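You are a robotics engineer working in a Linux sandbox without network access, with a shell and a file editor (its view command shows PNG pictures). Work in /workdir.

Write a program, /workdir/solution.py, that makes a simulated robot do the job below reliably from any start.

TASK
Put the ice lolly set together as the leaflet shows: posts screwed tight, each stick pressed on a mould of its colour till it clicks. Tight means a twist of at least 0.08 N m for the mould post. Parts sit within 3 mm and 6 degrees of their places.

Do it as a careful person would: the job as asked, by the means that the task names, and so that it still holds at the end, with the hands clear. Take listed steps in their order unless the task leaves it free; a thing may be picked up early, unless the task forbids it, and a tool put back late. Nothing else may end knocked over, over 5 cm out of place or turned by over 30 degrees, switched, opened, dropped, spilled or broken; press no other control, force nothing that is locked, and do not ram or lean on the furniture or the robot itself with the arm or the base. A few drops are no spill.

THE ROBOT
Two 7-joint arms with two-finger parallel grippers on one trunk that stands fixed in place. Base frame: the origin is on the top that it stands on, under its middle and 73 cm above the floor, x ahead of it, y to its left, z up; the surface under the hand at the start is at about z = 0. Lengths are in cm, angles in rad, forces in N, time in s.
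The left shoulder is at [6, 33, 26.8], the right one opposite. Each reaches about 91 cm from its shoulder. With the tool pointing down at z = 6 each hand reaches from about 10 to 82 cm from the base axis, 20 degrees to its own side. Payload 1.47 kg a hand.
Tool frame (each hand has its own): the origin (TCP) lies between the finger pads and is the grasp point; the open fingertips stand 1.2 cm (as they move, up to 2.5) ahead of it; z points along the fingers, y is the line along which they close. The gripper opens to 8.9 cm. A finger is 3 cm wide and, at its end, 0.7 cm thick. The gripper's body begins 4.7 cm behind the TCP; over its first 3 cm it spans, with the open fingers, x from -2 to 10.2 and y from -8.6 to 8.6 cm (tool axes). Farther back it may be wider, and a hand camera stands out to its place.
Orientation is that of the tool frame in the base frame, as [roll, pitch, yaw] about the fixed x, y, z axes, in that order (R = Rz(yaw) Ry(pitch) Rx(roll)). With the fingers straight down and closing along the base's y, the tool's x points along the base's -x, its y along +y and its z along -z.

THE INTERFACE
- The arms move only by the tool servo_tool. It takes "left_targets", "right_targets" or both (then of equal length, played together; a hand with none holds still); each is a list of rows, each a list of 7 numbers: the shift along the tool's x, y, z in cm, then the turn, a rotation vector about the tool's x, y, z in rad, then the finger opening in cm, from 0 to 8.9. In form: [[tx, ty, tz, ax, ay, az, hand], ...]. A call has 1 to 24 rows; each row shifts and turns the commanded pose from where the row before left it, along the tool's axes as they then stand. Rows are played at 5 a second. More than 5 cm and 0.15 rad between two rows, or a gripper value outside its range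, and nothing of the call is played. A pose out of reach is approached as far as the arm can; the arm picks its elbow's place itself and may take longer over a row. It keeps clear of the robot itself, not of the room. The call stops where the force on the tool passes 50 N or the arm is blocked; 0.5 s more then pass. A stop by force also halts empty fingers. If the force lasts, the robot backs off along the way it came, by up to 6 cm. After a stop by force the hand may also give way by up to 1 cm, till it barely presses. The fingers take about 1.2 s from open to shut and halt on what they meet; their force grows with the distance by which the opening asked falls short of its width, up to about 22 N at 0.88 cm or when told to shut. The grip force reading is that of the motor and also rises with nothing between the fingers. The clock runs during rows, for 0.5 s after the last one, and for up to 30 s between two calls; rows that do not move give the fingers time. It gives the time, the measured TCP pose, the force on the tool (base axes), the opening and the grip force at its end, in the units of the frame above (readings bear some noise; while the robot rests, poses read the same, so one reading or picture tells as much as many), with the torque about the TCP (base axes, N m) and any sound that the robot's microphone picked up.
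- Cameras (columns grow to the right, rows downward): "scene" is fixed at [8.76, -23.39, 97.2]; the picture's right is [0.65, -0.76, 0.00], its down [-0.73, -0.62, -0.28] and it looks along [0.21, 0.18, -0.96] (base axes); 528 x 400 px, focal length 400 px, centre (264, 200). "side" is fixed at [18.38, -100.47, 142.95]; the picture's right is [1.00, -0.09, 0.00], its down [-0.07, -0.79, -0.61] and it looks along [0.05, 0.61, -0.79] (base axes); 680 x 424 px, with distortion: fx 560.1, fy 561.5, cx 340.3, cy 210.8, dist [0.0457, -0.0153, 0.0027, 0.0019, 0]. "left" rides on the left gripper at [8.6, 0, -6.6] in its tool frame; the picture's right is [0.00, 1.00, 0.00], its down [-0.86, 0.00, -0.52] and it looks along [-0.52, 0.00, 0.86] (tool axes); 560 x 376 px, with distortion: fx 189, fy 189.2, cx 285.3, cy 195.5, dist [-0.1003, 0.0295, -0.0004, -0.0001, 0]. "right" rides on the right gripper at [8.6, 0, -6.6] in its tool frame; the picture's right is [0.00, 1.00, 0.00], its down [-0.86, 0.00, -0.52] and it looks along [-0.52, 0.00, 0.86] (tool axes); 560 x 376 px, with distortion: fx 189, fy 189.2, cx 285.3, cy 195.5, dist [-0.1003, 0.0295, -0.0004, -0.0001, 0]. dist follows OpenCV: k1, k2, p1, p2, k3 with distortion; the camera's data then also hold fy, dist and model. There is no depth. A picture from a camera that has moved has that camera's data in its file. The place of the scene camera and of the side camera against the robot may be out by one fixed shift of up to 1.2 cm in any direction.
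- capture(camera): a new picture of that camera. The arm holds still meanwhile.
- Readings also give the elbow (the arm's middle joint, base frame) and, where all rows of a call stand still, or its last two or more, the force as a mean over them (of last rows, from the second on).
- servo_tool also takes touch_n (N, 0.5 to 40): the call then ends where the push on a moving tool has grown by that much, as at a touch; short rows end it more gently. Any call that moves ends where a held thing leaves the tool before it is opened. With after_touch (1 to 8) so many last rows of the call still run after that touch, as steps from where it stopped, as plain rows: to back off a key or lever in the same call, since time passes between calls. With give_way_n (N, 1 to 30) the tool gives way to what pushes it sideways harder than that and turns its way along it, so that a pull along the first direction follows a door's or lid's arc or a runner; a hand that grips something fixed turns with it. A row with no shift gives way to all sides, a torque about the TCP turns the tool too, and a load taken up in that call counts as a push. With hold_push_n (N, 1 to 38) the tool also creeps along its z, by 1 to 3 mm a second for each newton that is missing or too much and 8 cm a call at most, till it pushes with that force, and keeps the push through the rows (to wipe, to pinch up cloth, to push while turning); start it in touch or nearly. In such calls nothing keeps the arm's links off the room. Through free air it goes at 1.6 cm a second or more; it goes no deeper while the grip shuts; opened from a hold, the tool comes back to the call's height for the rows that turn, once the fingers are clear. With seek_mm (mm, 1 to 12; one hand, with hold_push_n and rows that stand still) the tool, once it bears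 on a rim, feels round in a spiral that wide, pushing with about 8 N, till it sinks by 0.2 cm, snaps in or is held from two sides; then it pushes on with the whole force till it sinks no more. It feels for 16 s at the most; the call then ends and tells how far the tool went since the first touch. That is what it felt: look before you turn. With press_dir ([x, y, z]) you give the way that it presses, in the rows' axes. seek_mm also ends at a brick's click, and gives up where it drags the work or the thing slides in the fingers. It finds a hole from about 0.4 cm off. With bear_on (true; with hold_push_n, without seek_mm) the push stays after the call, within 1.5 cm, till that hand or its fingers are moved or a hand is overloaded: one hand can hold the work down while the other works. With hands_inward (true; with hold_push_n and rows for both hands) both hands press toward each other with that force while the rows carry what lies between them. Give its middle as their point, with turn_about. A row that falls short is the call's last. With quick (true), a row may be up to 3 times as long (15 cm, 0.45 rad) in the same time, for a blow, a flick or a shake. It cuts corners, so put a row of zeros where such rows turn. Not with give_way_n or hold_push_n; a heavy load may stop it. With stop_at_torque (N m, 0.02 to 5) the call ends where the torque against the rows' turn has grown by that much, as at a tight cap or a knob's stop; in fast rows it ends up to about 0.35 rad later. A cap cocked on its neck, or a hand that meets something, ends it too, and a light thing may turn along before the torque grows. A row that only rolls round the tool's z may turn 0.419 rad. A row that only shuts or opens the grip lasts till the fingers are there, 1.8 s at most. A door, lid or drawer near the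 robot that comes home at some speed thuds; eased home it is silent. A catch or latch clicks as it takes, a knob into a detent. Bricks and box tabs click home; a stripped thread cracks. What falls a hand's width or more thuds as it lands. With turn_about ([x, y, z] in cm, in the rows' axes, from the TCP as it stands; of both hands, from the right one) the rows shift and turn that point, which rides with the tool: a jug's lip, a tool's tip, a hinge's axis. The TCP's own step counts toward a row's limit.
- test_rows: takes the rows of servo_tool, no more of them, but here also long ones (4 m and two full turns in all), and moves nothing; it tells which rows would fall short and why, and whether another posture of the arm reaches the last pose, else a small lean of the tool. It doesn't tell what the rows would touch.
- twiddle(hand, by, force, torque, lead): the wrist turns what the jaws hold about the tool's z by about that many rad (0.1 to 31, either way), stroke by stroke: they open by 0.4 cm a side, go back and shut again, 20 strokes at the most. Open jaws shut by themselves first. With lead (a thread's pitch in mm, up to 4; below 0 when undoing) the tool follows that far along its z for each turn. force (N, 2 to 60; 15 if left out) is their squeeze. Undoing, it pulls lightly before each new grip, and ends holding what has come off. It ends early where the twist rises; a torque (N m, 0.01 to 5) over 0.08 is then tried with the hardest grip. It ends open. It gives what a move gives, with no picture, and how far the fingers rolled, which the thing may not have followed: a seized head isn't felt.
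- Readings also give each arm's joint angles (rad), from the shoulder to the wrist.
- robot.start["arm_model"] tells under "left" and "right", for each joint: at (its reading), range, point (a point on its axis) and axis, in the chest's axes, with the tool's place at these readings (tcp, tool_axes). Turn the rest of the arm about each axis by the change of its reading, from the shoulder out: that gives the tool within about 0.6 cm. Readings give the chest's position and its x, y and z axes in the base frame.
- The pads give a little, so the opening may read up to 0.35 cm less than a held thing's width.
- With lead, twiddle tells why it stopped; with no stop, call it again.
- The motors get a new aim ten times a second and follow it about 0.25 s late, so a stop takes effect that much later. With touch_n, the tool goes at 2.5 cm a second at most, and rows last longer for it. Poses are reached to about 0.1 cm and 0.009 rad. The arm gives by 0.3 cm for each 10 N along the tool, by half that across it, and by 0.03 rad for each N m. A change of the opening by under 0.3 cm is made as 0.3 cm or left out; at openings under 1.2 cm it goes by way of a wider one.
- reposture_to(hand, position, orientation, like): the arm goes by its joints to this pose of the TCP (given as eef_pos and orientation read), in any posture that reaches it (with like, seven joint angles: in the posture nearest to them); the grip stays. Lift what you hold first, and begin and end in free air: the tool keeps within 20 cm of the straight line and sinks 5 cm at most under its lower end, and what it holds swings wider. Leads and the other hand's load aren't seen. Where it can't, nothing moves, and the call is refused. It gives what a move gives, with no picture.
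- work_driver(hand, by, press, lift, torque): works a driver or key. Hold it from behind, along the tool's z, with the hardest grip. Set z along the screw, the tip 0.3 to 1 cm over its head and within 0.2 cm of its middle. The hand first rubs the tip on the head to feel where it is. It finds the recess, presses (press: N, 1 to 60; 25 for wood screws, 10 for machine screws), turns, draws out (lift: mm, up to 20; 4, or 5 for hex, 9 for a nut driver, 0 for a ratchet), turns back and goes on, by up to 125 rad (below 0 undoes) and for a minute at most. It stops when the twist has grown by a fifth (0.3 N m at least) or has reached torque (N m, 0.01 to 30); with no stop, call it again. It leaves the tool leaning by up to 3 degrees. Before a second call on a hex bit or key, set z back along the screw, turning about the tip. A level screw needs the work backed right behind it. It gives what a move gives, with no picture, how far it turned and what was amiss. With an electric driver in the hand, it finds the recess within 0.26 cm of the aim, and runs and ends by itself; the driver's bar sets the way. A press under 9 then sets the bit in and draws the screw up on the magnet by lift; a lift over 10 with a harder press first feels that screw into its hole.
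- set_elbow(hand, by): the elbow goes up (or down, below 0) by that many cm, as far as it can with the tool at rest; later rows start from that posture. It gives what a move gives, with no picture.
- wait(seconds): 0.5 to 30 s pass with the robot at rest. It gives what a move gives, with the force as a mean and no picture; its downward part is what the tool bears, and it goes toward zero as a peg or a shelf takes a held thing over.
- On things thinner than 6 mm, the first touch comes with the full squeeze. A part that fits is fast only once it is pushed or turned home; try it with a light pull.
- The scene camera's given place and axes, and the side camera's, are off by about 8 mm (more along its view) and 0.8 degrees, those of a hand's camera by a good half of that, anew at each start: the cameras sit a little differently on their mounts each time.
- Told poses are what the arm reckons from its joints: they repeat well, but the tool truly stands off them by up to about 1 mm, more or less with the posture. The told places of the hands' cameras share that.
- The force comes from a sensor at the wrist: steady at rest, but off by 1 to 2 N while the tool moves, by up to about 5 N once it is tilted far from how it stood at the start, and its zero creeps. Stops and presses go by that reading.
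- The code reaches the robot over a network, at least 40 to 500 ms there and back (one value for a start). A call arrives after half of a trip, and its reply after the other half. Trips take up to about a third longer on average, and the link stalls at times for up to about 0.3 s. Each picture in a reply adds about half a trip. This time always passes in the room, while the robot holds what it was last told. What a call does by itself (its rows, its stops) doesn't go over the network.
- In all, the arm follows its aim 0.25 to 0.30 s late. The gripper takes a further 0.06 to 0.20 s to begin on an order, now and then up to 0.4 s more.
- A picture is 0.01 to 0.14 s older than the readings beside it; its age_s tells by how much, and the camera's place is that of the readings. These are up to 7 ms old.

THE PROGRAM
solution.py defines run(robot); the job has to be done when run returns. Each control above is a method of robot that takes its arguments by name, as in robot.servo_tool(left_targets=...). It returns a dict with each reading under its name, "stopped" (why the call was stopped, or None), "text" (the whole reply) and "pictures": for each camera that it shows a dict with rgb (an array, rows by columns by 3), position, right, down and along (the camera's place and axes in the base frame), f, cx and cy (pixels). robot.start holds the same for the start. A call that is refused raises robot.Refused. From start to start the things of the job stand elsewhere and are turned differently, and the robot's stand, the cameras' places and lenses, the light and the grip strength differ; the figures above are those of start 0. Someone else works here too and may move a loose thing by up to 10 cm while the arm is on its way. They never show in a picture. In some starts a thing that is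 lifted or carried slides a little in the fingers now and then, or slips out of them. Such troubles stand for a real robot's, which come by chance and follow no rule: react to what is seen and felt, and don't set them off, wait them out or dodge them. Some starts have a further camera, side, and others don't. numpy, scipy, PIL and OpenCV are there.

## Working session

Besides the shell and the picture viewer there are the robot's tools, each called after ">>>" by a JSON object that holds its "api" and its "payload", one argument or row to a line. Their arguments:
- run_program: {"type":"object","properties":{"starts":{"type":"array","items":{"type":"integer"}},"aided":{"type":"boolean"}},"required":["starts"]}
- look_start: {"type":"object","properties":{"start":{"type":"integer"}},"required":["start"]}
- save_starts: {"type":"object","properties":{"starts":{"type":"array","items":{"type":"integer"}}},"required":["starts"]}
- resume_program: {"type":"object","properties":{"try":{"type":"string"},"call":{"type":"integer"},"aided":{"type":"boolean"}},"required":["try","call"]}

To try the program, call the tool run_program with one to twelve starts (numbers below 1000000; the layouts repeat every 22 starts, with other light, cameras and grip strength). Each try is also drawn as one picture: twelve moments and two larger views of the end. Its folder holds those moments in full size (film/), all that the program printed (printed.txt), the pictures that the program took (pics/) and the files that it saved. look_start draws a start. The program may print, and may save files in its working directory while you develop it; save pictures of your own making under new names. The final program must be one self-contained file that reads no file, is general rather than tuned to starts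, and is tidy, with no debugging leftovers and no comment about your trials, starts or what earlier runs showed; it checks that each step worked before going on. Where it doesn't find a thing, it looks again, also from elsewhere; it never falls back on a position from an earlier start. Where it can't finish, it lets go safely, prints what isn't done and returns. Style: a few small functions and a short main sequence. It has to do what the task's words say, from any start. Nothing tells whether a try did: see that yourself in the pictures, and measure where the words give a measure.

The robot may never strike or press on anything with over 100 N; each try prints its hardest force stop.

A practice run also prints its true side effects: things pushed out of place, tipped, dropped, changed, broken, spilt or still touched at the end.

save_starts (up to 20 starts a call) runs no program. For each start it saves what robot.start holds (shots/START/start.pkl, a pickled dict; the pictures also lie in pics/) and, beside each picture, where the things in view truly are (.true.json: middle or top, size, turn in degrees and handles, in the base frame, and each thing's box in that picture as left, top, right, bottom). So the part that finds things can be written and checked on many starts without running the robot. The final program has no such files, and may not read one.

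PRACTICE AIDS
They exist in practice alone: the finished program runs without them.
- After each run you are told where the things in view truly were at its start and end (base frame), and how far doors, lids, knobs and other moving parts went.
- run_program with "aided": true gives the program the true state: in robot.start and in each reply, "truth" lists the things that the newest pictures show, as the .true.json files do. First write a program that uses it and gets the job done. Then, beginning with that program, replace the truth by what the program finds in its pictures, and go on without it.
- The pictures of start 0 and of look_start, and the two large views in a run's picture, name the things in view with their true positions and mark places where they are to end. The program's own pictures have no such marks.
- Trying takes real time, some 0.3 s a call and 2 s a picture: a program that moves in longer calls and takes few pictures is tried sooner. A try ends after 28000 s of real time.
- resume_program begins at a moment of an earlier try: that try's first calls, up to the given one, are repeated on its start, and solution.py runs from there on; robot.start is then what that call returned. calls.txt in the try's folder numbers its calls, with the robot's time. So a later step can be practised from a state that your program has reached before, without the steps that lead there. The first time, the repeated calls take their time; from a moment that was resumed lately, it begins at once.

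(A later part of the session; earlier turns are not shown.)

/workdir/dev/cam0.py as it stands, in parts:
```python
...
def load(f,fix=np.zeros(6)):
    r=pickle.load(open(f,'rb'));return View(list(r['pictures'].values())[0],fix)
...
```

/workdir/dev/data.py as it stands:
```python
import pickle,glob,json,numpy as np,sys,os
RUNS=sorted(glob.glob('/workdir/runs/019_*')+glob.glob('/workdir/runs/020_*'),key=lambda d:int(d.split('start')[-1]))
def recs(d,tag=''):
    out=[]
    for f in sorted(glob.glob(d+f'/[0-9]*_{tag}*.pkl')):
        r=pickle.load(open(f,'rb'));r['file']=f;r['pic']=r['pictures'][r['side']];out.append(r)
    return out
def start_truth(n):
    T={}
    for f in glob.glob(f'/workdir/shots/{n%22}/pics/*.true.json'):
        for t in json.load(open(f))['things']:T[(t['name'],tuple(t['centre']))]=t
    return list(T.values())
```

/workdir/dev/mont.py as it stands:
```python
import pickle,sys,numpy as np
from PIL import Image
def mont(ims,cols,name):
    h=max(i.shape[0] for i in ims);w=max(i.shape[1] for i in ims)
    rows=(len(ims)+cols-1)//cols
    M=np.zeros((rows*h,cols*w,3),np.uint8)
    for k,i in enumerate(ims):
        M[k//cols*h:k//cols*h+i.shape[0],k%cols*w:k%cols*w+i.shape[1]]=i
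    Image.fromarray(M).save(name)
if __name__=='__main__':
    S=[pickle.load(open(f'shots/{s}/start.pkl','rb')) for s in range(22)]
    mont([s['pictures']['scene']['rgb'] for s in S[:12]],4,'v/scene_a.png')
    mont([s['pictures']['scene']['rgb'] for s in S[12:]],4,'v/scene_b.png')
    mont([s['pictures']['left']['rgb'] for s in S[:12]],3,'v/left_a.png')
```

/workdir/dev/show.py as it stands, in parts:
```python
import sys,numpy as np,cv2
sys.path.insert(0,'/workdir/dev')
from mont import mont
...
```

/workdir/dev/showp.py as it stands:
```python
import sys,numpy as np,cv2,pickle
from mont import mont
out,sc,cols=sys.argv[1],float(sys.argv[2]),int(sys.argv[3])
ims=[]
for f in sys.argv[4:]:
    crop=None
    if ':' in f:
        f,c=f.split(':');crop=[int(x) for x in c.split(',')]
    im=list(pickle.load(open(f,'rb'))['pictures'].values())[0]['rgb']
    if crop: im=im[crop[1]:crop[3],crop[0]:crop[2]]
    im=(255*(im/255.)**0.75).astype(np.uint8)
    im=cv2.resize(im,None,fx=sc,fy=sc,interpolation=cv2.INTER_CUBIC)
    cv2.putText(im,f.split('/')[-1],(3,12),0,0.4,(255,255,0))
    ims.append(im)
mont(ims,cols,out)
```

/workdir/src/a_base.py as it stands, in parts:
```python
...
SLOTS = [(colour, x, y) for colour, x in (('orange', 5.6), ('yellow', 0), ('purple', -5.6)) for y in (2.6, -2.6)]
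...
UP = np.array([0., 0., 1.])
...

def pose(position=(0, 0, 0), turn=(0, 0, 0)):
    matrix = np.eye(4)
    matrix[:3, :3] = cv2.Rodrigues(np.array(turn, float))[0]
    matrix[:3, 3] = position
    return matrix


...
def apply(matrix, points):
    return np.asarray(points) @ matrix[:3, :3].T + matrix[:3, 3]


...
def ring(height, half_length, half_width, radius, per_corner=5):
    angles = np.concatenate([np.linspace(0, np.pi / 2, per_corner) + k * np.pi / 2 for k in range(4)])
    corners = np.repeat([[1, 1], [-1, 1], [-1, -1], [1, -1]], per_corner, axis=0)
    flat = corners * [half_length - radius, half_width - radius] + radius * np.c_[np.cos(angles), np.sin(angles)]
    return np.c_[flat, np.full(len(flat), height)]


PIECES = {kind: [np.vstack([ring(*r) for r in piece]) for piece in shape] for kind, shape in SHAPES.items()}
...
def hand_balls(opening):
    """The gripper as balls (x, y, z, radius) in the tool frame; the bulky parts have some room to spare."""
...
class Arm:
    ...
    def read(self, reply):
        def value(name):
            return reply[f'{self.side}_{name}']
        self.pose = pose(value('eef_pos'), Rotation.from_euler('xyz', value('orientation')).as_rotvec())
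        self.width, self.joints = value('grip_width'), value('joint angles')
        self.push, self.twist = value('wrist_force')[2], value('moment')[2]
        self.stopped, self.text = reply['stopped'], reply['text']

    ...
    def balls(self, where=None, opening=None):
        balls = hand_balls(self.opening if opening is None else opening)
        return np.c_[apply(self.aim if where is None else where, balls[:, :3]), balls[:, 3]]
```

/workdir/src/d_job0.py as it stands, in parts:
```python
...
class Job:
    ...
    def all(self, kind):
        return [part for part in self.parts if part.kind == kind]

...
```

View /workdir/v/a.png

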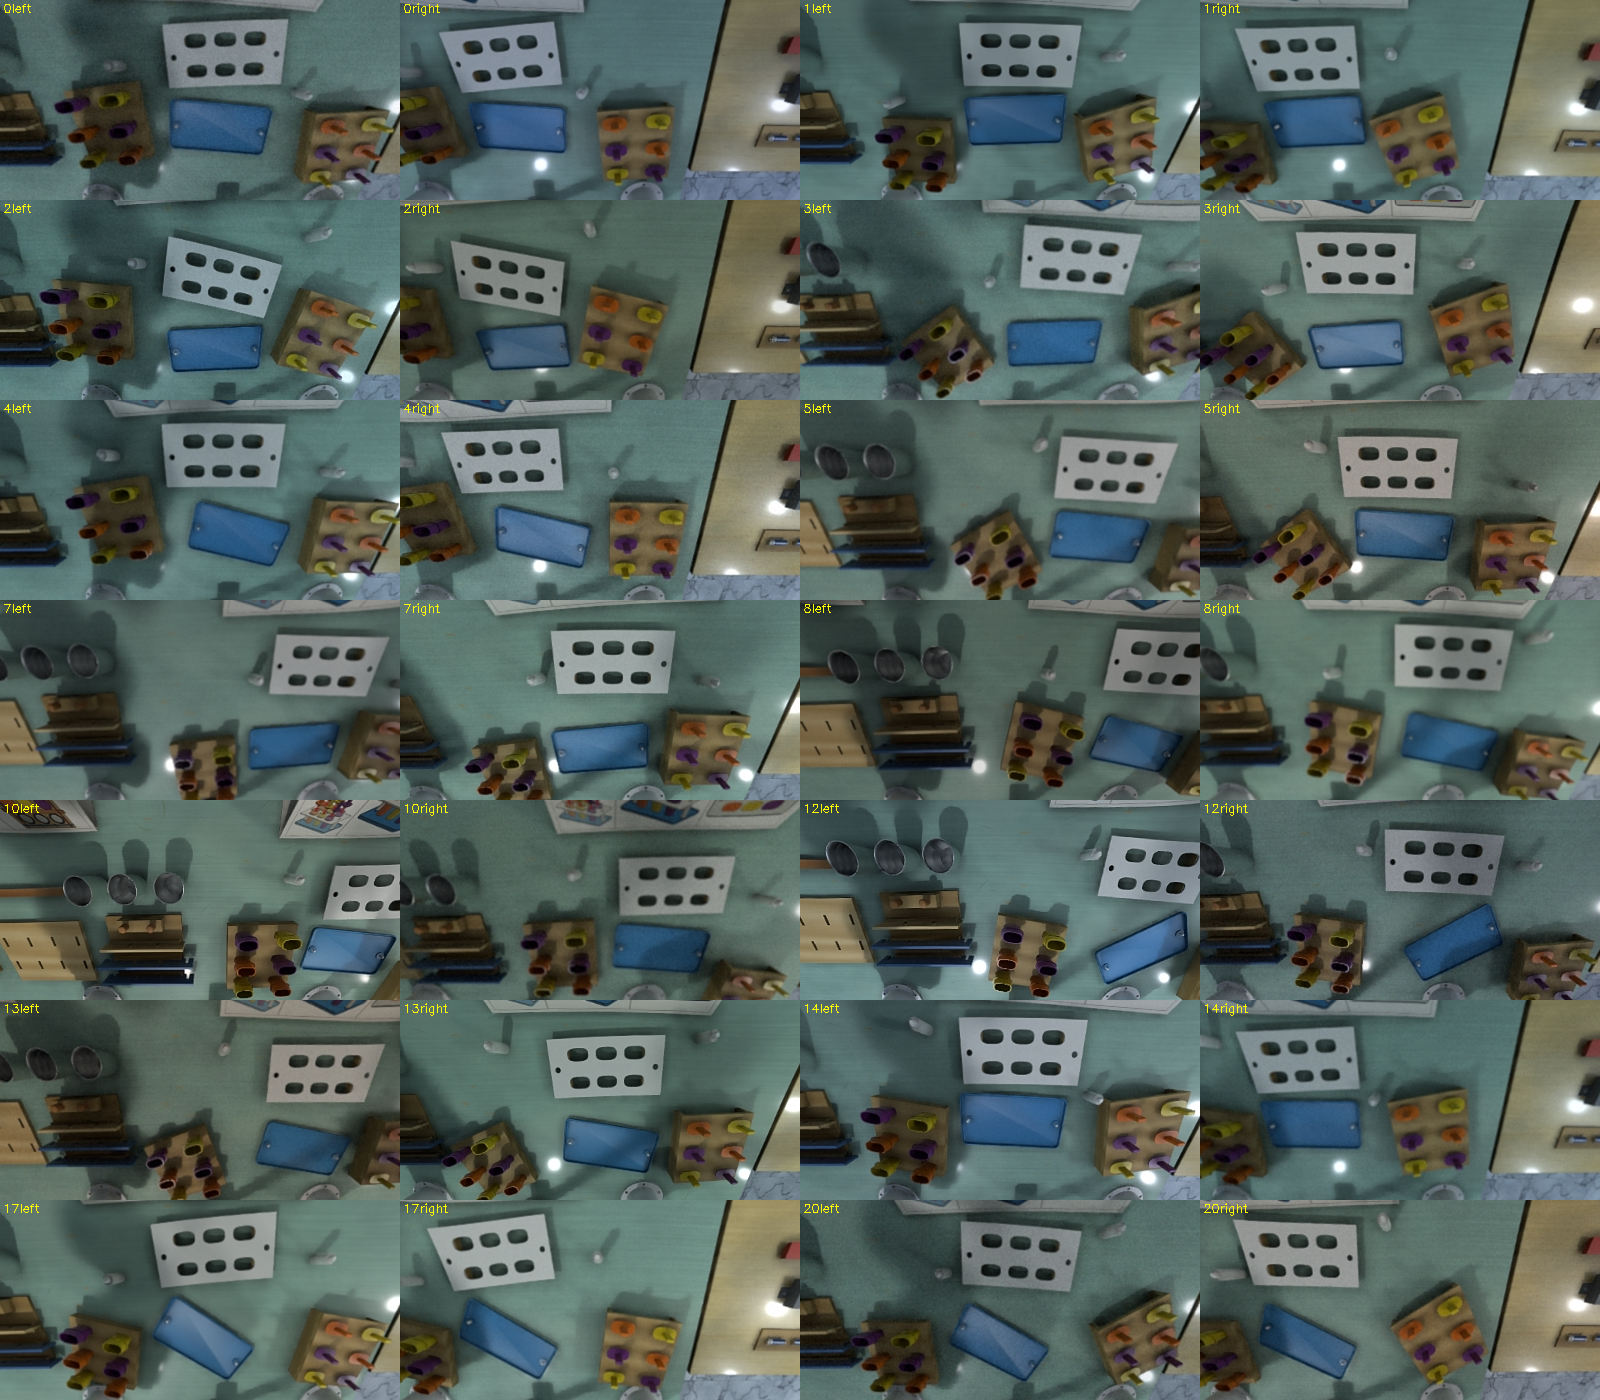

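```bash
cd /workdir && ls runs/020_start5/*.pkl | xargs -n1 basename | tr '\n' ' ' | cut -c1-700; d=runs/020_start5; python3 dev/showp.py v/a.png 1 3 $d/004*.pkl $d/005*.pkl $d/009*.pkl $d/012*.pkl $d/013*.pkl $d/014*.pkl $d/018*.pkl $d/019*.pkl $d/020*.pkl $d/022*.pkl $d/035*.pkl $d/036*.pkl $d/053*.pkl $d/054*.pkl $d/055*.pkl
```

```text
000_survey.pkl 001_survey.pkl 002_survey.pkl 003_survey.pkl 004_calib.pkl 005_calib.pkl 006_calib.pkl 007_calib.pkl 008_calib.pkl 009_calib.pkl 010_calib.pkl 011_calib.pkl 012_pre_post.pkl 013_over_post.pkl 014_done_post.pkl 015_pre_post.pkl 016_over_post.pkl 017_done_post.pkl 018_pre_deck.pkl 019_lifted_deck.pkl 020_over_deck.pkl 021_done_deck.pkl 022_pre_mould.pkl 023_over_mould.pkl 024_done_mould.pkl 025_pre_mould.pkl 026_over_mould.pkl 027_done_mould.pkl 028_pre_mould.pkl 029_over_mould.pkl 030_done_mould.pkl 031_pre_mould.pkl 032_over_mould.pkl 033_done_mould.pkl 034_pre_mould.pkl 035_over_mould.pkl 036_done_mould.pkl 037_pre_mould.pkl 038_over_mould.pkl 039_done_mould.pkl 040_steady.pk
```

View /workdir/v/a.png

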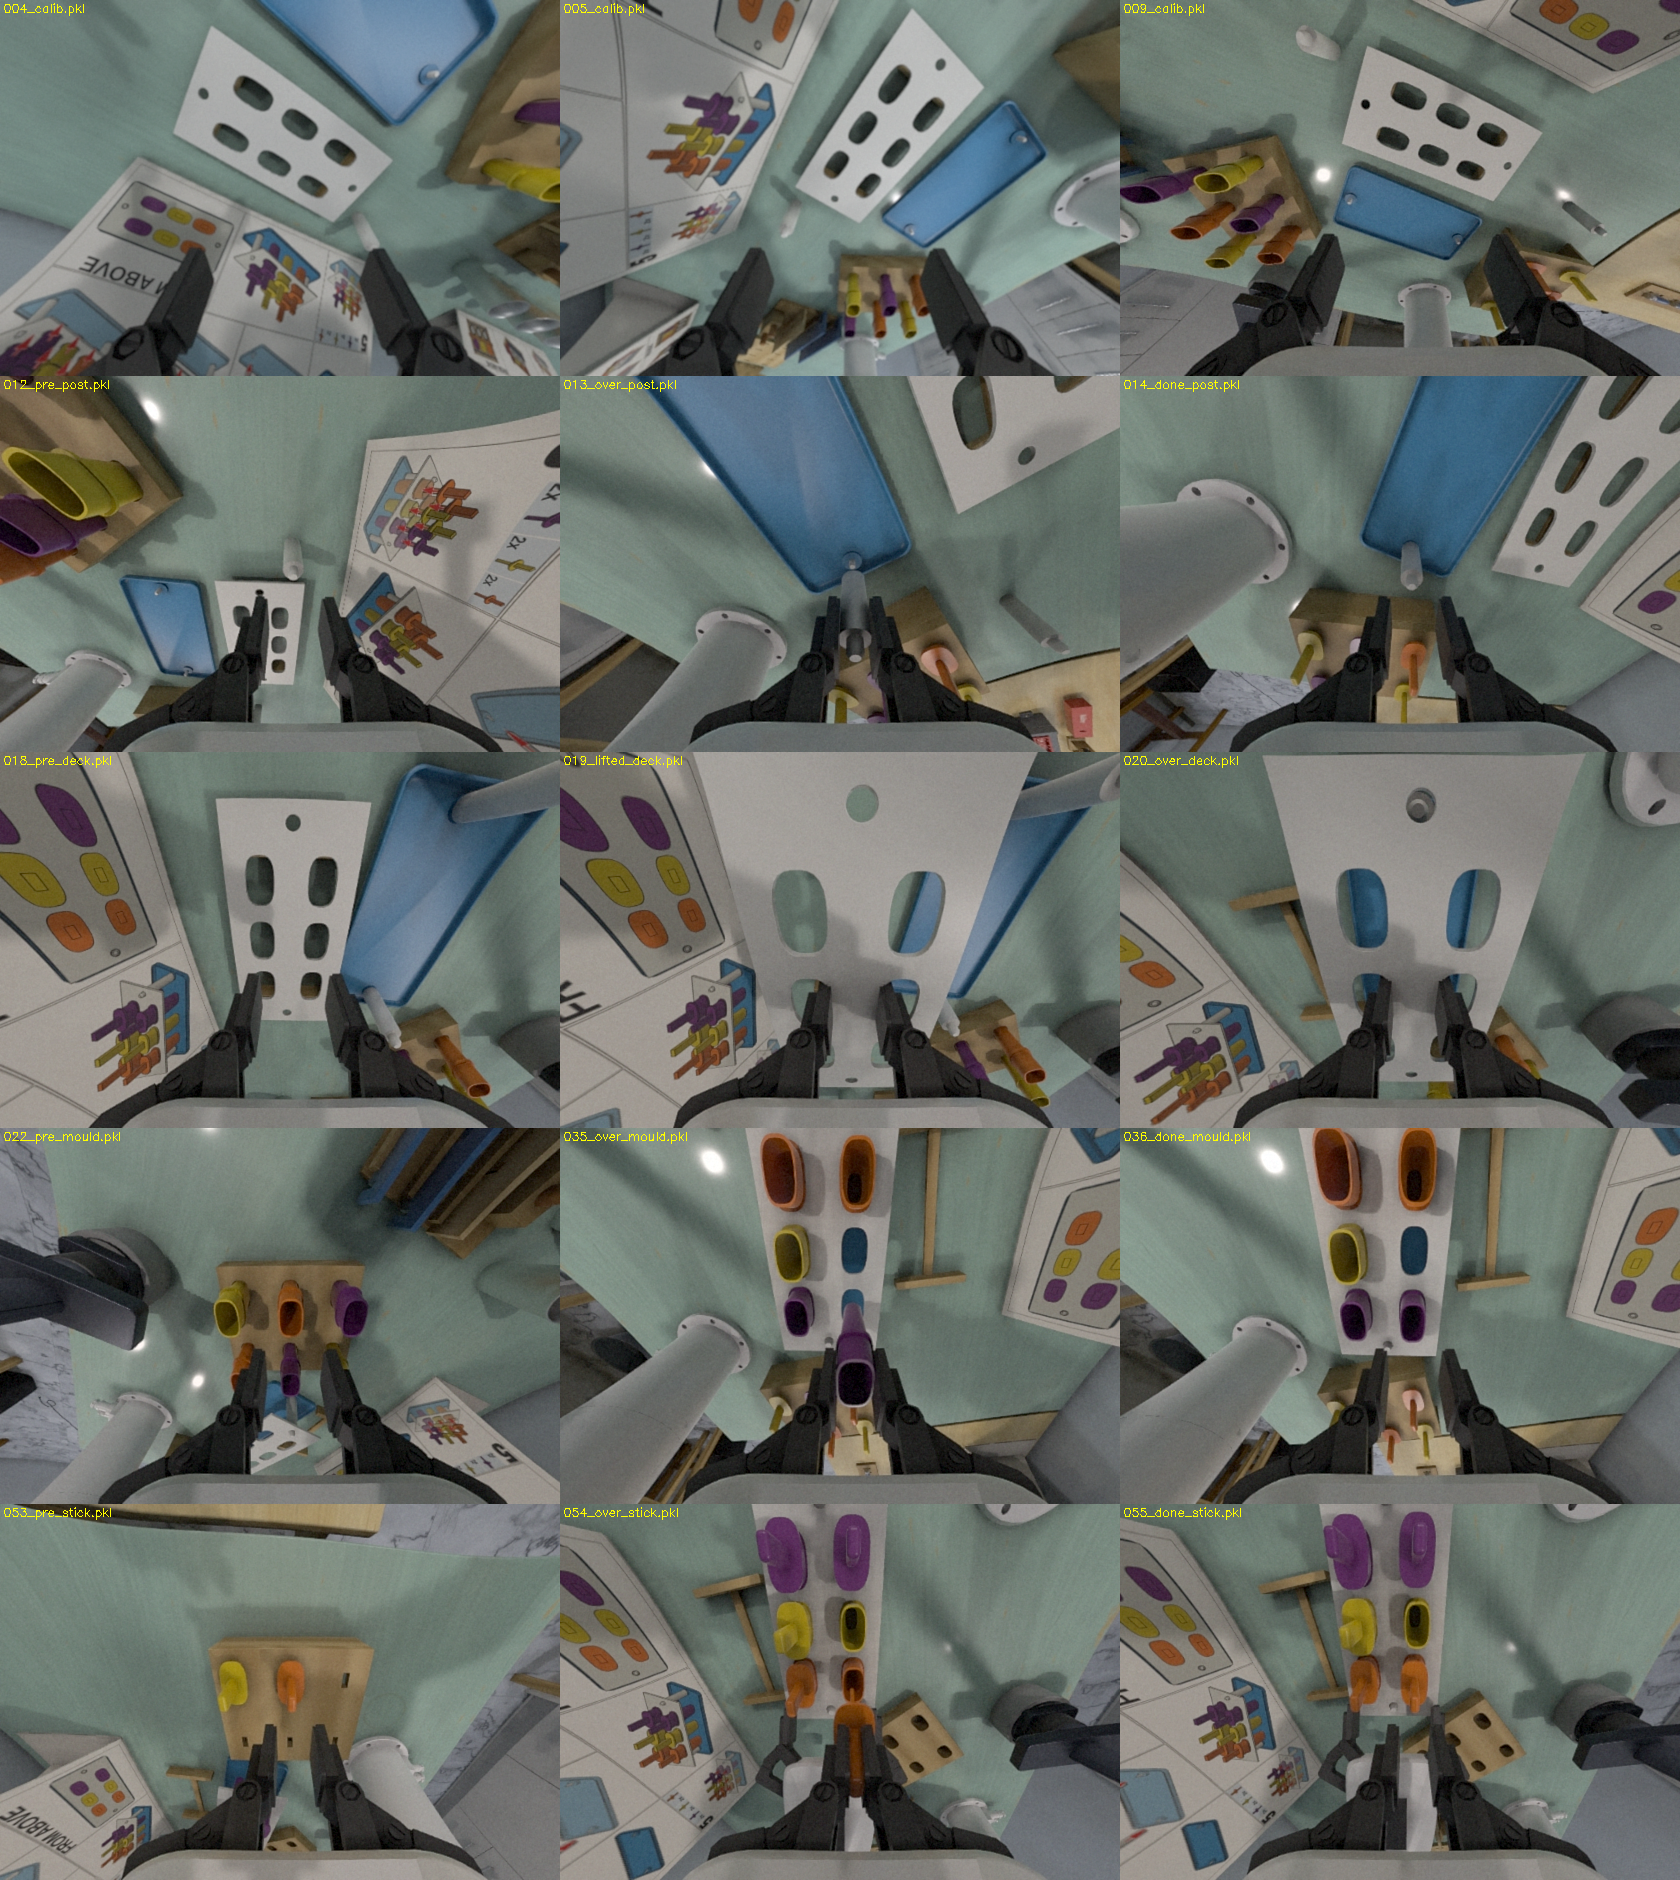

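```bash
cd /workdir && cat > dev/v1.py <<'E'
"""experiment: calibration on the deck"""
import sys;sys.path.insert(0,'/workdir/dev')
exec(open('/workdir/src/a_base.py').read())
from data import *
class View:
    def __init__(s,r):
        p=r['pic'];s.r=r;s.rgb=p['rgb'].astype(np.float32)
        s.told=pose(p['position'],Rotation.from_matrix(np.array([p['right'],p['down'],p['along']]).T).as_rotvec())
        s.f=np.array([p['f'],p['fy']]);s.c=np.array([p['cx'],p['cy']]);s.dist=p['dist']
        b=hand_balls(r['width'])[:-2];s.balls=np.c_[apply(r['tool'],b[:,:3]),b[:,3]]
        s.m=cv2.GaussianBlur(s.rgb,(0,0),.6).min(2)
    def eye(s,fix): return s.told@pose(fix[:3],fix[3:6])
    def project(s,P,fix):
        q=apply(inv(s.eye(fix)),P);x,y=(q[:,:2]/np.maximum(q[:,2:],1e-3)).T
        k1,k2,p1,p2,k3=s.dist;r2=x*x+y*y;g=1+r2*(k1+fix[9]+r2*(k2+r2*k3))
        return np.c_[x*g+2*p1*x*y+p2*(r2+2*x*x),y*g+p1*(r2+2*y*y)+2*p2*x*y]*s.f*(1+fix[6])+s.c+fix[7:9]
    def hidden(s,P,fix):
        e=s.eye(fix)[:3,3];d=P-e;L=norm(d,axis=1);d/=L[:,None];c=s.balls[:,:3]-e;t=d@c.T
        return (((c*c).sum(1)-t*t<(s.balls[:,3]+.3)**2)&(t>0)&(t<L[:,None])).any(1)
def deck_model(g):
    out=[];
    def loop(R,sign):
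        R=np.vstack([R,R[:1]]);L=np.r_[0,np.cumsum(norm(np.diff(R,axis=0),axis=1))];return R,L,sign
    P=[];N=[];K=[]
    for k,(R,sign,n) in enumerate([(ring(.4,11.4,5.5,.01),1,170)]+[(ring(.4,2.05,1.15,g,9)+[x,y,0],-1,28) for _,x,y in SLOTS]+[(ring(.4,.525,.525,.525,9)+[x,0,0],-1,10) for x in(9.9,-9.9)]):
        R,L,_=loop(R,sign);t=(np.arange(n)+.5)/n*L[-1];f=lambda t:np.array([np.interp(t,L,R[:,i]) for i in range(3)]).T
        p=f(t);d=f(t+.03)-f(t-.03);d/=norm(d,axis=1)[:,None];P.append(p);N.append(sign*np.c_[d[:,1],-d[:,0],0*t]);K+=[0 if k==0 else 1 if k<7 else 2]*n
    return np.vstack(P),np.vstack(N),np.array(K)
def edges(m,uv,n,reach):
    s=np.arange(-reach-1,reach+1.01,.5);pts=(uv[:,None]+n[:,None]*s[None,:,None]).astype(np.float32)
    pr=cv2.remap(m,pts[...,0],pts[...,1],cv2.INTER_CUBIC,borderMode=cv2.BORDER_REPLICATE)
    g=pr[:,:-2]-pr[:,2:];k=np.argmax(g[:,1:-1]*np.exp(-.5*(s[2:-2]/reach/1.2)**2),1)+1;i=np.arange(len(g))
    a,b,c=g[i,k-1],g[i,k],g[i,k+1]
    return s[k+1]+.5*np.clip(.5*(a-c)/np.minimum(a-2*b+c,-1e-6),-1,1),b
def calib(views,T0,sig,wall=True,g=1.0,show=None):
    P,N,K=deck_model(g);x=np.zeros(len(sig))
    for reach in(10,6,3,2,2):
        T=T0@pose(x[:3],x[3:6]);obs=[]
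        for v in views:
            W=apply(T,P);Nw=N@T[:3,:3].T;uv=v.project(W,x[6:]);t=v.project(W+.01*np.cross(UP,Nw),x[6:])-uv;n=np.c_[t[:,1],-t[:,0]]/norm(t,axis=1)[:,None]
            n*=np.sign(((v.project(W+.01*Nw,x[6:])-uv)*n).sum(1))[:,None]
            ww=((v.project(W-.4*UP,x[6:])-uv)*n).sum(1)
            ok=(uv>4).all(1)&(uv<[556,372]).all(1)&~v.hidden(W,x[6:])
            if wall and reach<6: ok&=ww<.3
            o,st=edges(v.m,uv[ok],n[ok],reach);good=st>2
            obs.append((v,P[ok][good],n[ok][good],(uv[ok]+n[ok]*o[:,None])[good],K[ok][good],N[ok][good]))
        def res(x):
            T=T0@pose(x[:3],x[3:6]);return np.concatenate([((v.project(apply(T,p+nn*x[17+k,None]),x[6:])-q)*n).sum(1)+x[16] for v,p,n,q,k,nn in obs])
        for it in range(4):
            r=res(x);J=np.array([(res(x+1e-4*e)-r)/1e-4 for e in np.eye(len(x))]).T
            w=1/(1+(r/(reach/6))**2)/1.
            x=x-np.linalg.solve(J.T@(J*w[:,None])+np.diag(1/sig**2),J.T@(w*r)+x/sig**2)
    r=res(x)
    return x,1.48*np.median(abs(r)),len(r)
if __name__=='__main__':
  np.set_printoptions(precision=3,suppress=True,linewidth=200)
  for name,lens in(('mount',[1e-6]*4),('lens',[.02,3,3,.02])):
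    print(name);E=[]
    for d in RUNS:
        R=recs(d,'calib');T0=[p[2] for p in R[0]['parts'] if p[0]=='deck'][0];xs=[]
        for side in('left','right'):
            V=[View(r) for r in R if r['side']==side]
            sig=np.array([1,1,1e-4,1e-5,1e-5,.1]+[.6]*3+[.015]*3+lens+[.3]+[.1]*3)
            x,rms,n=calib(V,T0,sig);xs.append(x)
            if name=='lens' or side=='left':print(d[-7:],side[0],x[[0,1,5]],x[6:16 if name=='lens' else 12],x[16:],round(rms,2),n)
        E.append(xs[0][[0,1,5]]-xs[1][[0,1,5]])
    print('left-right rms',np.sqrt(np.mean(np.square(E),0)))
E
time python3 dev/v1.py
```

```text
mount
_start0 l [-0.12  -0.043  0.004] [-0.122  0.265  0.748  0.    -0.001  0.003] [ 0.222 -0.001  0.002 -0.017] 0.22 1046
_start1 l [-0.037 -0.125 -0.003] [ 0.135  0.329 -0.479 -0.006  0.002 -0.004] [ 0.163  0.005  0.003 -0.017] 0.2 1060
_start2 l [0.102 0.023 0.003] [ 0.056  0.173 -0.02   0.005  0.007 -0.004] [ 0.107 -0.011 -0.005 -0.025] 0.17 1071
_start3 l [ 0.033  0.129 -0.005] [-0.033  0.126 -0.387 -0.01   0.007  0.003] [ 0.172  0.005  0.02  -0.003] 0.21 1072
_start4 l [-0.186  0.012 -0.004] [-0.082 -0.088 -0.333 -0.003 -0.008  0.006] [ 0.172  0.001  0.011 -0.013] 0.2 1058
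_start5 l [ 0.029 -0.033 -0.004] [ 0.006 -0.575  0.348  0.    -0.005 -0.001] [ 0.176  0.008  0.018 -0.004] 0.19 1057
_start7 l [-0.014  0.101 -0.002] [-0.221  0.433 -1.127 -0.004  0.002  0.014] [ 0.18   0.002  0.021 -0.007] 0.23 1065
_start8 l [ 0.052  0.101 -0.006] [ 0.028 -0.453 -0.952 -0.002  0.005  0.006] [ 0.112 -0.008  0.003 -0.018] 0.16 920
start10 l [ 0.081  0.091 -0.012] [ 0.078  0.136  0.205  0.008 -0.003  0.009] [-0.014  0.006 -0.003 -0.018] 0.13 858
start12 l [0.004 0.024 0.003] [-0.136  0.14   0.146 -0.001 -0.    -0.007] [ 0.035 -0.004 -0.009 -0.029] 0.12 944
start13 l [-0.053 -0.014  0.001] [-0.145  0.294 -1.333  0.007 -0.006  0.002] [ 0.138 -0.004  0.003 -0.022] 0.15 1060
start14 l [-0.051  0.001 -0.   ] [-0.023 -0.076  1.526 -0.     0.006 -0.006] [ 0.145 -0.006 -0.012 -0.03 ] 0.13 1035
start17 l [-0.067  0.118 -0.008] [-0.185 -0.118  0.331  0.001  0.     0.007] [ 0.172 -0.006  0.007 -0.014] 0.18 1055
start20 l [-0.012  0.049  0.006] [ 0.487 -0.116 -0.849  0.002  0.003 -0.   ] [ 0.135 -0.006  0.014 -0.01 ] 0.2 1064
left-right rms [0.091 0.118 0.002]
lens
_start0 l [-0.119 -0.043  0.006] [-0.198  0.264  0.628 -0.004 -0.001  0.002  0.006 -0.819  0.818 -0.002] [ 0.134  0.007  0.012 -0.011] 0.2 1046
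_start0 r [-0.026  0.045  0.008] [ 0.387  0.386 -0.451 -0.002 -0.001 -0.001 -0.005 -0.581 -0.891 -0.001] [ 0.095 -0.002  0.009 -0.014] 0.16 1048
_start1 l [-0.035 -0.124 -0.002] [ 0.087  0.25  -0.322 -0.001 -0.    -0.005 -0.004 -0.992 -1.502 -0.   ] [ 0.111  0.008  0.008 -0.014] 0.18 1060
_start1 r [-0.005  0.088  0.001] [ 0.087 -0.33  -0.05  -0.     0.002 -0.011 -0.007 -0.325 -1.633 -0.001] [ 0.064  0.001  0.019 -0.005] 0.18 1013
_start2 l [0.102 0.024 0.004] [ 0.006  0.142 -0.049  0.006  0.006 -0.005  0.002 -0.698 -0.518  0.   ] [ 0.038 -0.005  0.003 -0.019] 0.17 1073
_start2 r [ 0.055 -0.005  0.003] [ 0.209  0.581 -0.246  0.006 -0.007 -0.002 -0.002 -0.406 -0.196 -0.003] [ 0.063 -0.002  0.011 -0.002] 0.19 1006
_start3 l [ 0.035  0.131 -0.004] [-0.068  0.061 -0.327 -0.009  0.005  0.003 -0.001 -0.653 -0.678 -0.001] [ 0.122  0.007  0.025 -0.002] 0.2 1074
_start3 r [-0.076 -0.03  -0.001] [ 0.011 -0.127 -0.669  0.005  0.002  0.008 -0.005 -0.991 -0.425 -0.002] [ 0.037  0.002  0.009 -0.011] 0.14 1045
_start4 l [-0.183  0.014 -0.003] [-0.147 -0.116 -0.287 -0.001 -0.01   0.005 -0.001 -1.049 -0.565 -0.   ] [ 0.131  0.004  0.016 -0.01 ] 0.18 1059
_start4 r [-0.02  -0.029 -0.003] [-0.572 -0.278 -0.791  0.003 -0.007  0.005 -0.003 -0.516 -0.06  -0.001] [ 0.068  0.003  0.005 -0.017] 0.15 1006
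_start5 l [ 0.03  -0.032 -0.003] [-0.039 -0.608  0.278 -0.002 -0.005 -0.002  0.004 -0.572  0.072 -0.001] [ 0.112  0.014  0.024 -0.   ] 0.19 1056
_start5 r [-0.042 -0.049 -0.002] [-0.412  0.132 -0.349  0.008 -0.006 -0.004  0.006  0.298  0.341 -0.001] [ 0.063 -0.006  0.002 -0.022] 0.16 1028
_start7 l [-0.015  0.102 -0.003] [-0.215  0.379 -0.985 -0.005  0.     0.015 -0.004 -0.37  -0.178 -0.004] [ 0.145  0.003  0.024 -0.007] 0.22 1065
_start7 r [ 0.067 -0.129  0.001] [-0.354 -0.169  0.696 -0.001  0.009  0.001  0.007  0.051  0.397 -0.   ] [ 0.03  -0.001  0.005 -0.02 ] 0.16 970
_start8 l [ 0.056  0.098 -0.005] [-0.018 -0.482 -0.914 -0.001  0.005  0.005 -0.001 -0.504 -0.434 -0.   ] [ 0.1   -0.007  0.004 -0.016] 0.16 920
_start8 r [ 0.052 -0.054 -0.006] [-0.194  0.33  -1.079  0.004 -0.004 -0.004 -0.003 -0.369 -0.59  -0.002] [0.18  0.007 0.031 0.004] 0.17 1000
start10 l [ 0.091  0.076 -0.01 ] [ 0.041  0.091  0.166  0.008 -0.002  0.008  0.002 -0.344 -0.36   0.   ] [-0.033  0.005 -0.001 -0.018] 0.12 860
start10 r [ 0.021  0.054 -0.007] [-0.064 -0.029  0.602 -0.008 -0.007 -0.005  0.006 -0.101  0.582  0.   ] [0.099 0.    0.028 0.007] 0.18 973
start12 l [0.007 0.024 0.004] [-0.174  0.123  0.172 -0.    -0.001 -0.007 -0.    -0.485 -0.332 -0.   ] [ 0.013 -0.003 -0.008 -0.03 ] 0.11 943
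start12 r [0.051 0.078 0.004] [ 0.143  0.735 -0.163 -0.002 -0.006 -0.004 -0.001 -0.8   -0.261 -0.001] [ 0.043 -0.004 -0.002 -0.022] 0.15 979
start13 l [-0.052 -0.014  0.001] [-0.174  0.251 -1.196  0.008 -0.008  0.002 -0.004 -0.645 -0.59  -0.001] [ 0.119 -0.004  0.004 -0.022] 0.14 1062
start13 r [ 0.026  0.071 -0.002] [-0.075  0.297 -0.458 -0.007  0.002  0.    -0.007 -0.979 -1.07  -0.001] [ 0.023  0.    -0.005 -0.024] 0.14 992
start14 l [-0.051  0.002  0.002] [-0.079 -0.065  1.326 -0.004  0.007 -0.007  0.01  -0.437  0.937 -0.001] [ 0.026  0.005  0.001 -0.019] 0.13 1036
start14 r [ 0.143 -0.047  0.001] [-0.155  0.103 -0.503  0.003  0.     0.007 -0.001 -0.35  -0.299 -0.002] [0.13  0.012 0.023 0.002] 0.2 1000
start17 l [-0.064  0.119 -0.007] [-0.239 -0.158  0.298  0.    -0.001  0.006  0.003 -0.781 -0.228 -0.001] [ 0.094  0.001  0.017 -0.007] 0.16 1054
start17 r [-0.022  0.016 -0.005] [ 0.109  0.254 -0.283  0.003  0.006 -0.007 -0.    -0.491 -0.26  -0.001] [ 0.083  0.004  0.012 -0.013] 0.17 1027
start20 l [-0.009  0.051  0.006] [ 0.434 -0.189 -0.709  0.007  0.    -0.001 -0.004 -1.012 -1.602  0.   ] [ 0.084 -0.001  0.017 -0.007] 0.17 1062
start20 r [ 0.019 -0.054  0.01 ] [ 0.113  0.194 -0.249 -0.002  0.002 -0.001 -0.    -0.572  0.064 -0.002] [ 0.092 -0.003  0.003 -0.017] 0.15 991
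left-right rms [0.091 0.117 0.002]
real	0m14.009s
user	0m13.569s
sys	0m0.210s
```

```bash
cd /workdir && sed -i "s/s.c=np.array(\[p\['cx'\],p\['cy'\]\])/s.c=np.array([p['cx'],p['cy']])-.5/" dev/v1.py && cat > dev/v2.py <<'E'
from v1 import *
np.set_printoptions(precision=3,suppress=True,linewidth=200)
CAL={};S={}
rng=np.random.default_rng(0)
for d in RUNS:
    R=recs(d);C=[r for r in R if r['tag']=='calib'];T0=[p[2] for p in C[0]['parts'] if p[0]=='deck'][0]
    for side in('left','right'):
        V=[View(r) for r in C if r['side']==side]
        x,rms,n=calib(V,T0,np.array([1,1,1e-4,1e-5,1e-5,.1]+[.8]*3+[.015]*3+[1e-6]*4+[.3]+[1e-4]*3));fix=x[6:]
        def col(v,P):
            uv=v.project(P,fix);ok=(uv>4).all(1)&(uv<[556,372]).all(1)&~v.hidden(P,fix);uv=uv[ok].round().astype(int);return cv2.GaussianBlur(v.rgb,(0,0),.8)[uv[:,1],uv[:,0]]
        W=[np.median(col(v,apply(T0,np.c_[np.linspace(-8.5,8.5,60),np.zeros(60),np.full(60,.4)])),0) for v in V]
        Tb=[np.median(col(v,apply(T0,np.c_[np.linspace(-10,10,60),np.full(60,6.8),np.full(60,-2)])),0) for v in V]
        white=np.median(W,0);CAL[d,side]=(fix,white)
        if side=='left':print(d[-7:],white.round(),np.std([w/w.mean() for w in W],0),np.median(Tb,0)/white)
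        for r in R:
            if r['side']!=side or r['tag'] not in('calib','pre_post','pre_mould','pre_stick','done_mould','done_stick','done_post'):continue
            v=View(r);eye=v.eye(fix);L=np.zeros((376,560),np.uint8);names=['other'];items=[]
            for k,c,T,pl in r['parts']:
                for P in PIECES[k]:
                    Wp=apply(T,P*([.88,.95,1] if k=='mould' else 1))
                    if not pl and k=='mould':Wp[:,2]=np.maximum(Wp[:,2],3.2)
                    if k=='stick' and P[0,2]==0:continue
                    if pl and k=='mould' and P[0,2]==0:continue
                    if apply(inv(eye),Wp)[:,2].min()<2:continue
                    items.append((Wp[:,2].max(),k+(c or ''),cv2.convexHull(np.clip(v.project(Wp,fix),-3e3,3e3).astype(np.int32))))
            for z,nm,h in sorted(items,key=lambda i:i[0]):
                if nm not in names:names.append(nm)
                cv2.fillConvexPoly(L,h,names.index(nm))
            for b in v.balls:
                q=apply(inv(eye),b[None,:3])[0]
                if q[2]>1:cv2.circle(L,tuple(v.project(b[None,:3],fix)[0].clip(-3e3,3e3).astype(int).tolist()),int(min(400,189*(b[3]+.5)/q[2])),255,-1)
            L[290:]=255;im=cv2.GaussianBlur(v.rgb,(0,0),.8)/white*white.mean()
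            for i,nm in enumerate(names):
                px=im[cv2.erode((L==i).astype(np.uint8),np.ones((3,3)))>0]
                if len(px):S.setdefault(nm,[]).append(px[rng.integers(len(px),size=2000 if i==0 else min(300,len(px)))])
pickle.dump((CAL,{k:np.vstack(v) for k,v in S.items()}),open('/tmp/cal.pkl','wb'))
E
time python3 dev/v2.py; cat > dev/v3.py <<'E'
import pickle,numpy as np,cv2
from mont import mont
CAL,S=pickle.load(open('/tmp/cal.pkl','rb'));ims=[]
for k in sorted(S):
    p=S[k];s=p.sum(1)+15;a=(p[:,0]-p[:,1])/s;b=((p[:,0]+p[:,1])/2-p[:,2])/s
    H=np.histogram2d(-b,a,bins=300,range=[[-.5,.4],[-.3,.6]])[0];H=cv2.GaussianBlur(H,(0,0),1);im=cv2.applyColorMap((255*(H/H.max())**.35).astype(np.uint8),cv2.COLORMAP_INFERNO)[...,::-1].copy()
    for t in range(10):
        c=(0,255,0) if t==3 else (70,70,70);cv2.line(im,(int(t*33.3),0),(int(t*33.3),300),c);c=(0,255,0) if t==5 else (70,70,70);cv2.line(im,(0,int(t*33.3)),(300,int(t*33.3)),c)
    cv2.putText(im,k+' %d-%d'%tuple(np.percentile(p.mean(1),[10,90])),(3,292),0,.5,(255,255,255));ims.append(im)
mont(ims,4,'v/a.png')
E
python3 dev/v3.py
```

```text
_start0 [128. 137. 142.] [0.001 0.001 0.001] [0.565 0.661 0.633]
_start1 [141. 154. 160.] [0.    0.001 0.001] [0.348 0.413 0.402]
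_start2 [125. 143. 151.] [0.001 0.001 0.001] [0.688 0.783 0.749]
_start3 [149. 160. 163.] [0.002 0.001 0.002] [0.668 0.739 0.722]
_start4 [142. 157. 162.] [0.    0.    0.001] [0.592 0.68  0.653]
_start5 [160. 161. 160.] [0.001 0.001 0.001] [0.639 0.72  0.691]
_start7 [143. 145. 145.] [0.    0.001 0.001] [0.637 0.734 0.698]
_start8 [100. 102. 101.] [0.001 0.001 0.002] [0.637 0.753 0.71 ]
start10 [154. 156. 153.] [0.    0.001 0.001] [0.629 0.756 0.708]
start12 [118. 128. 135.] [0.001 0.002 0.001] [0.612 0.725 0.679]
start13 [149. 144. 136.] [0.001 0.001 0.   ] [0.651 0.743 0.703]
start14 [147. 155. 162.] [0.001 0.001 0.001] [0.486 0.58  0.555]
start17 [155. 160. 157.] [0.    0.001 0.001] [0.713 0.78  0.761]
start20 [141. 149. 149.] [0.001 0.    0.001] [0.643 0.718 0.697]
real	0m18.348s
user	0m16.329s
sys	0m0.566s
```

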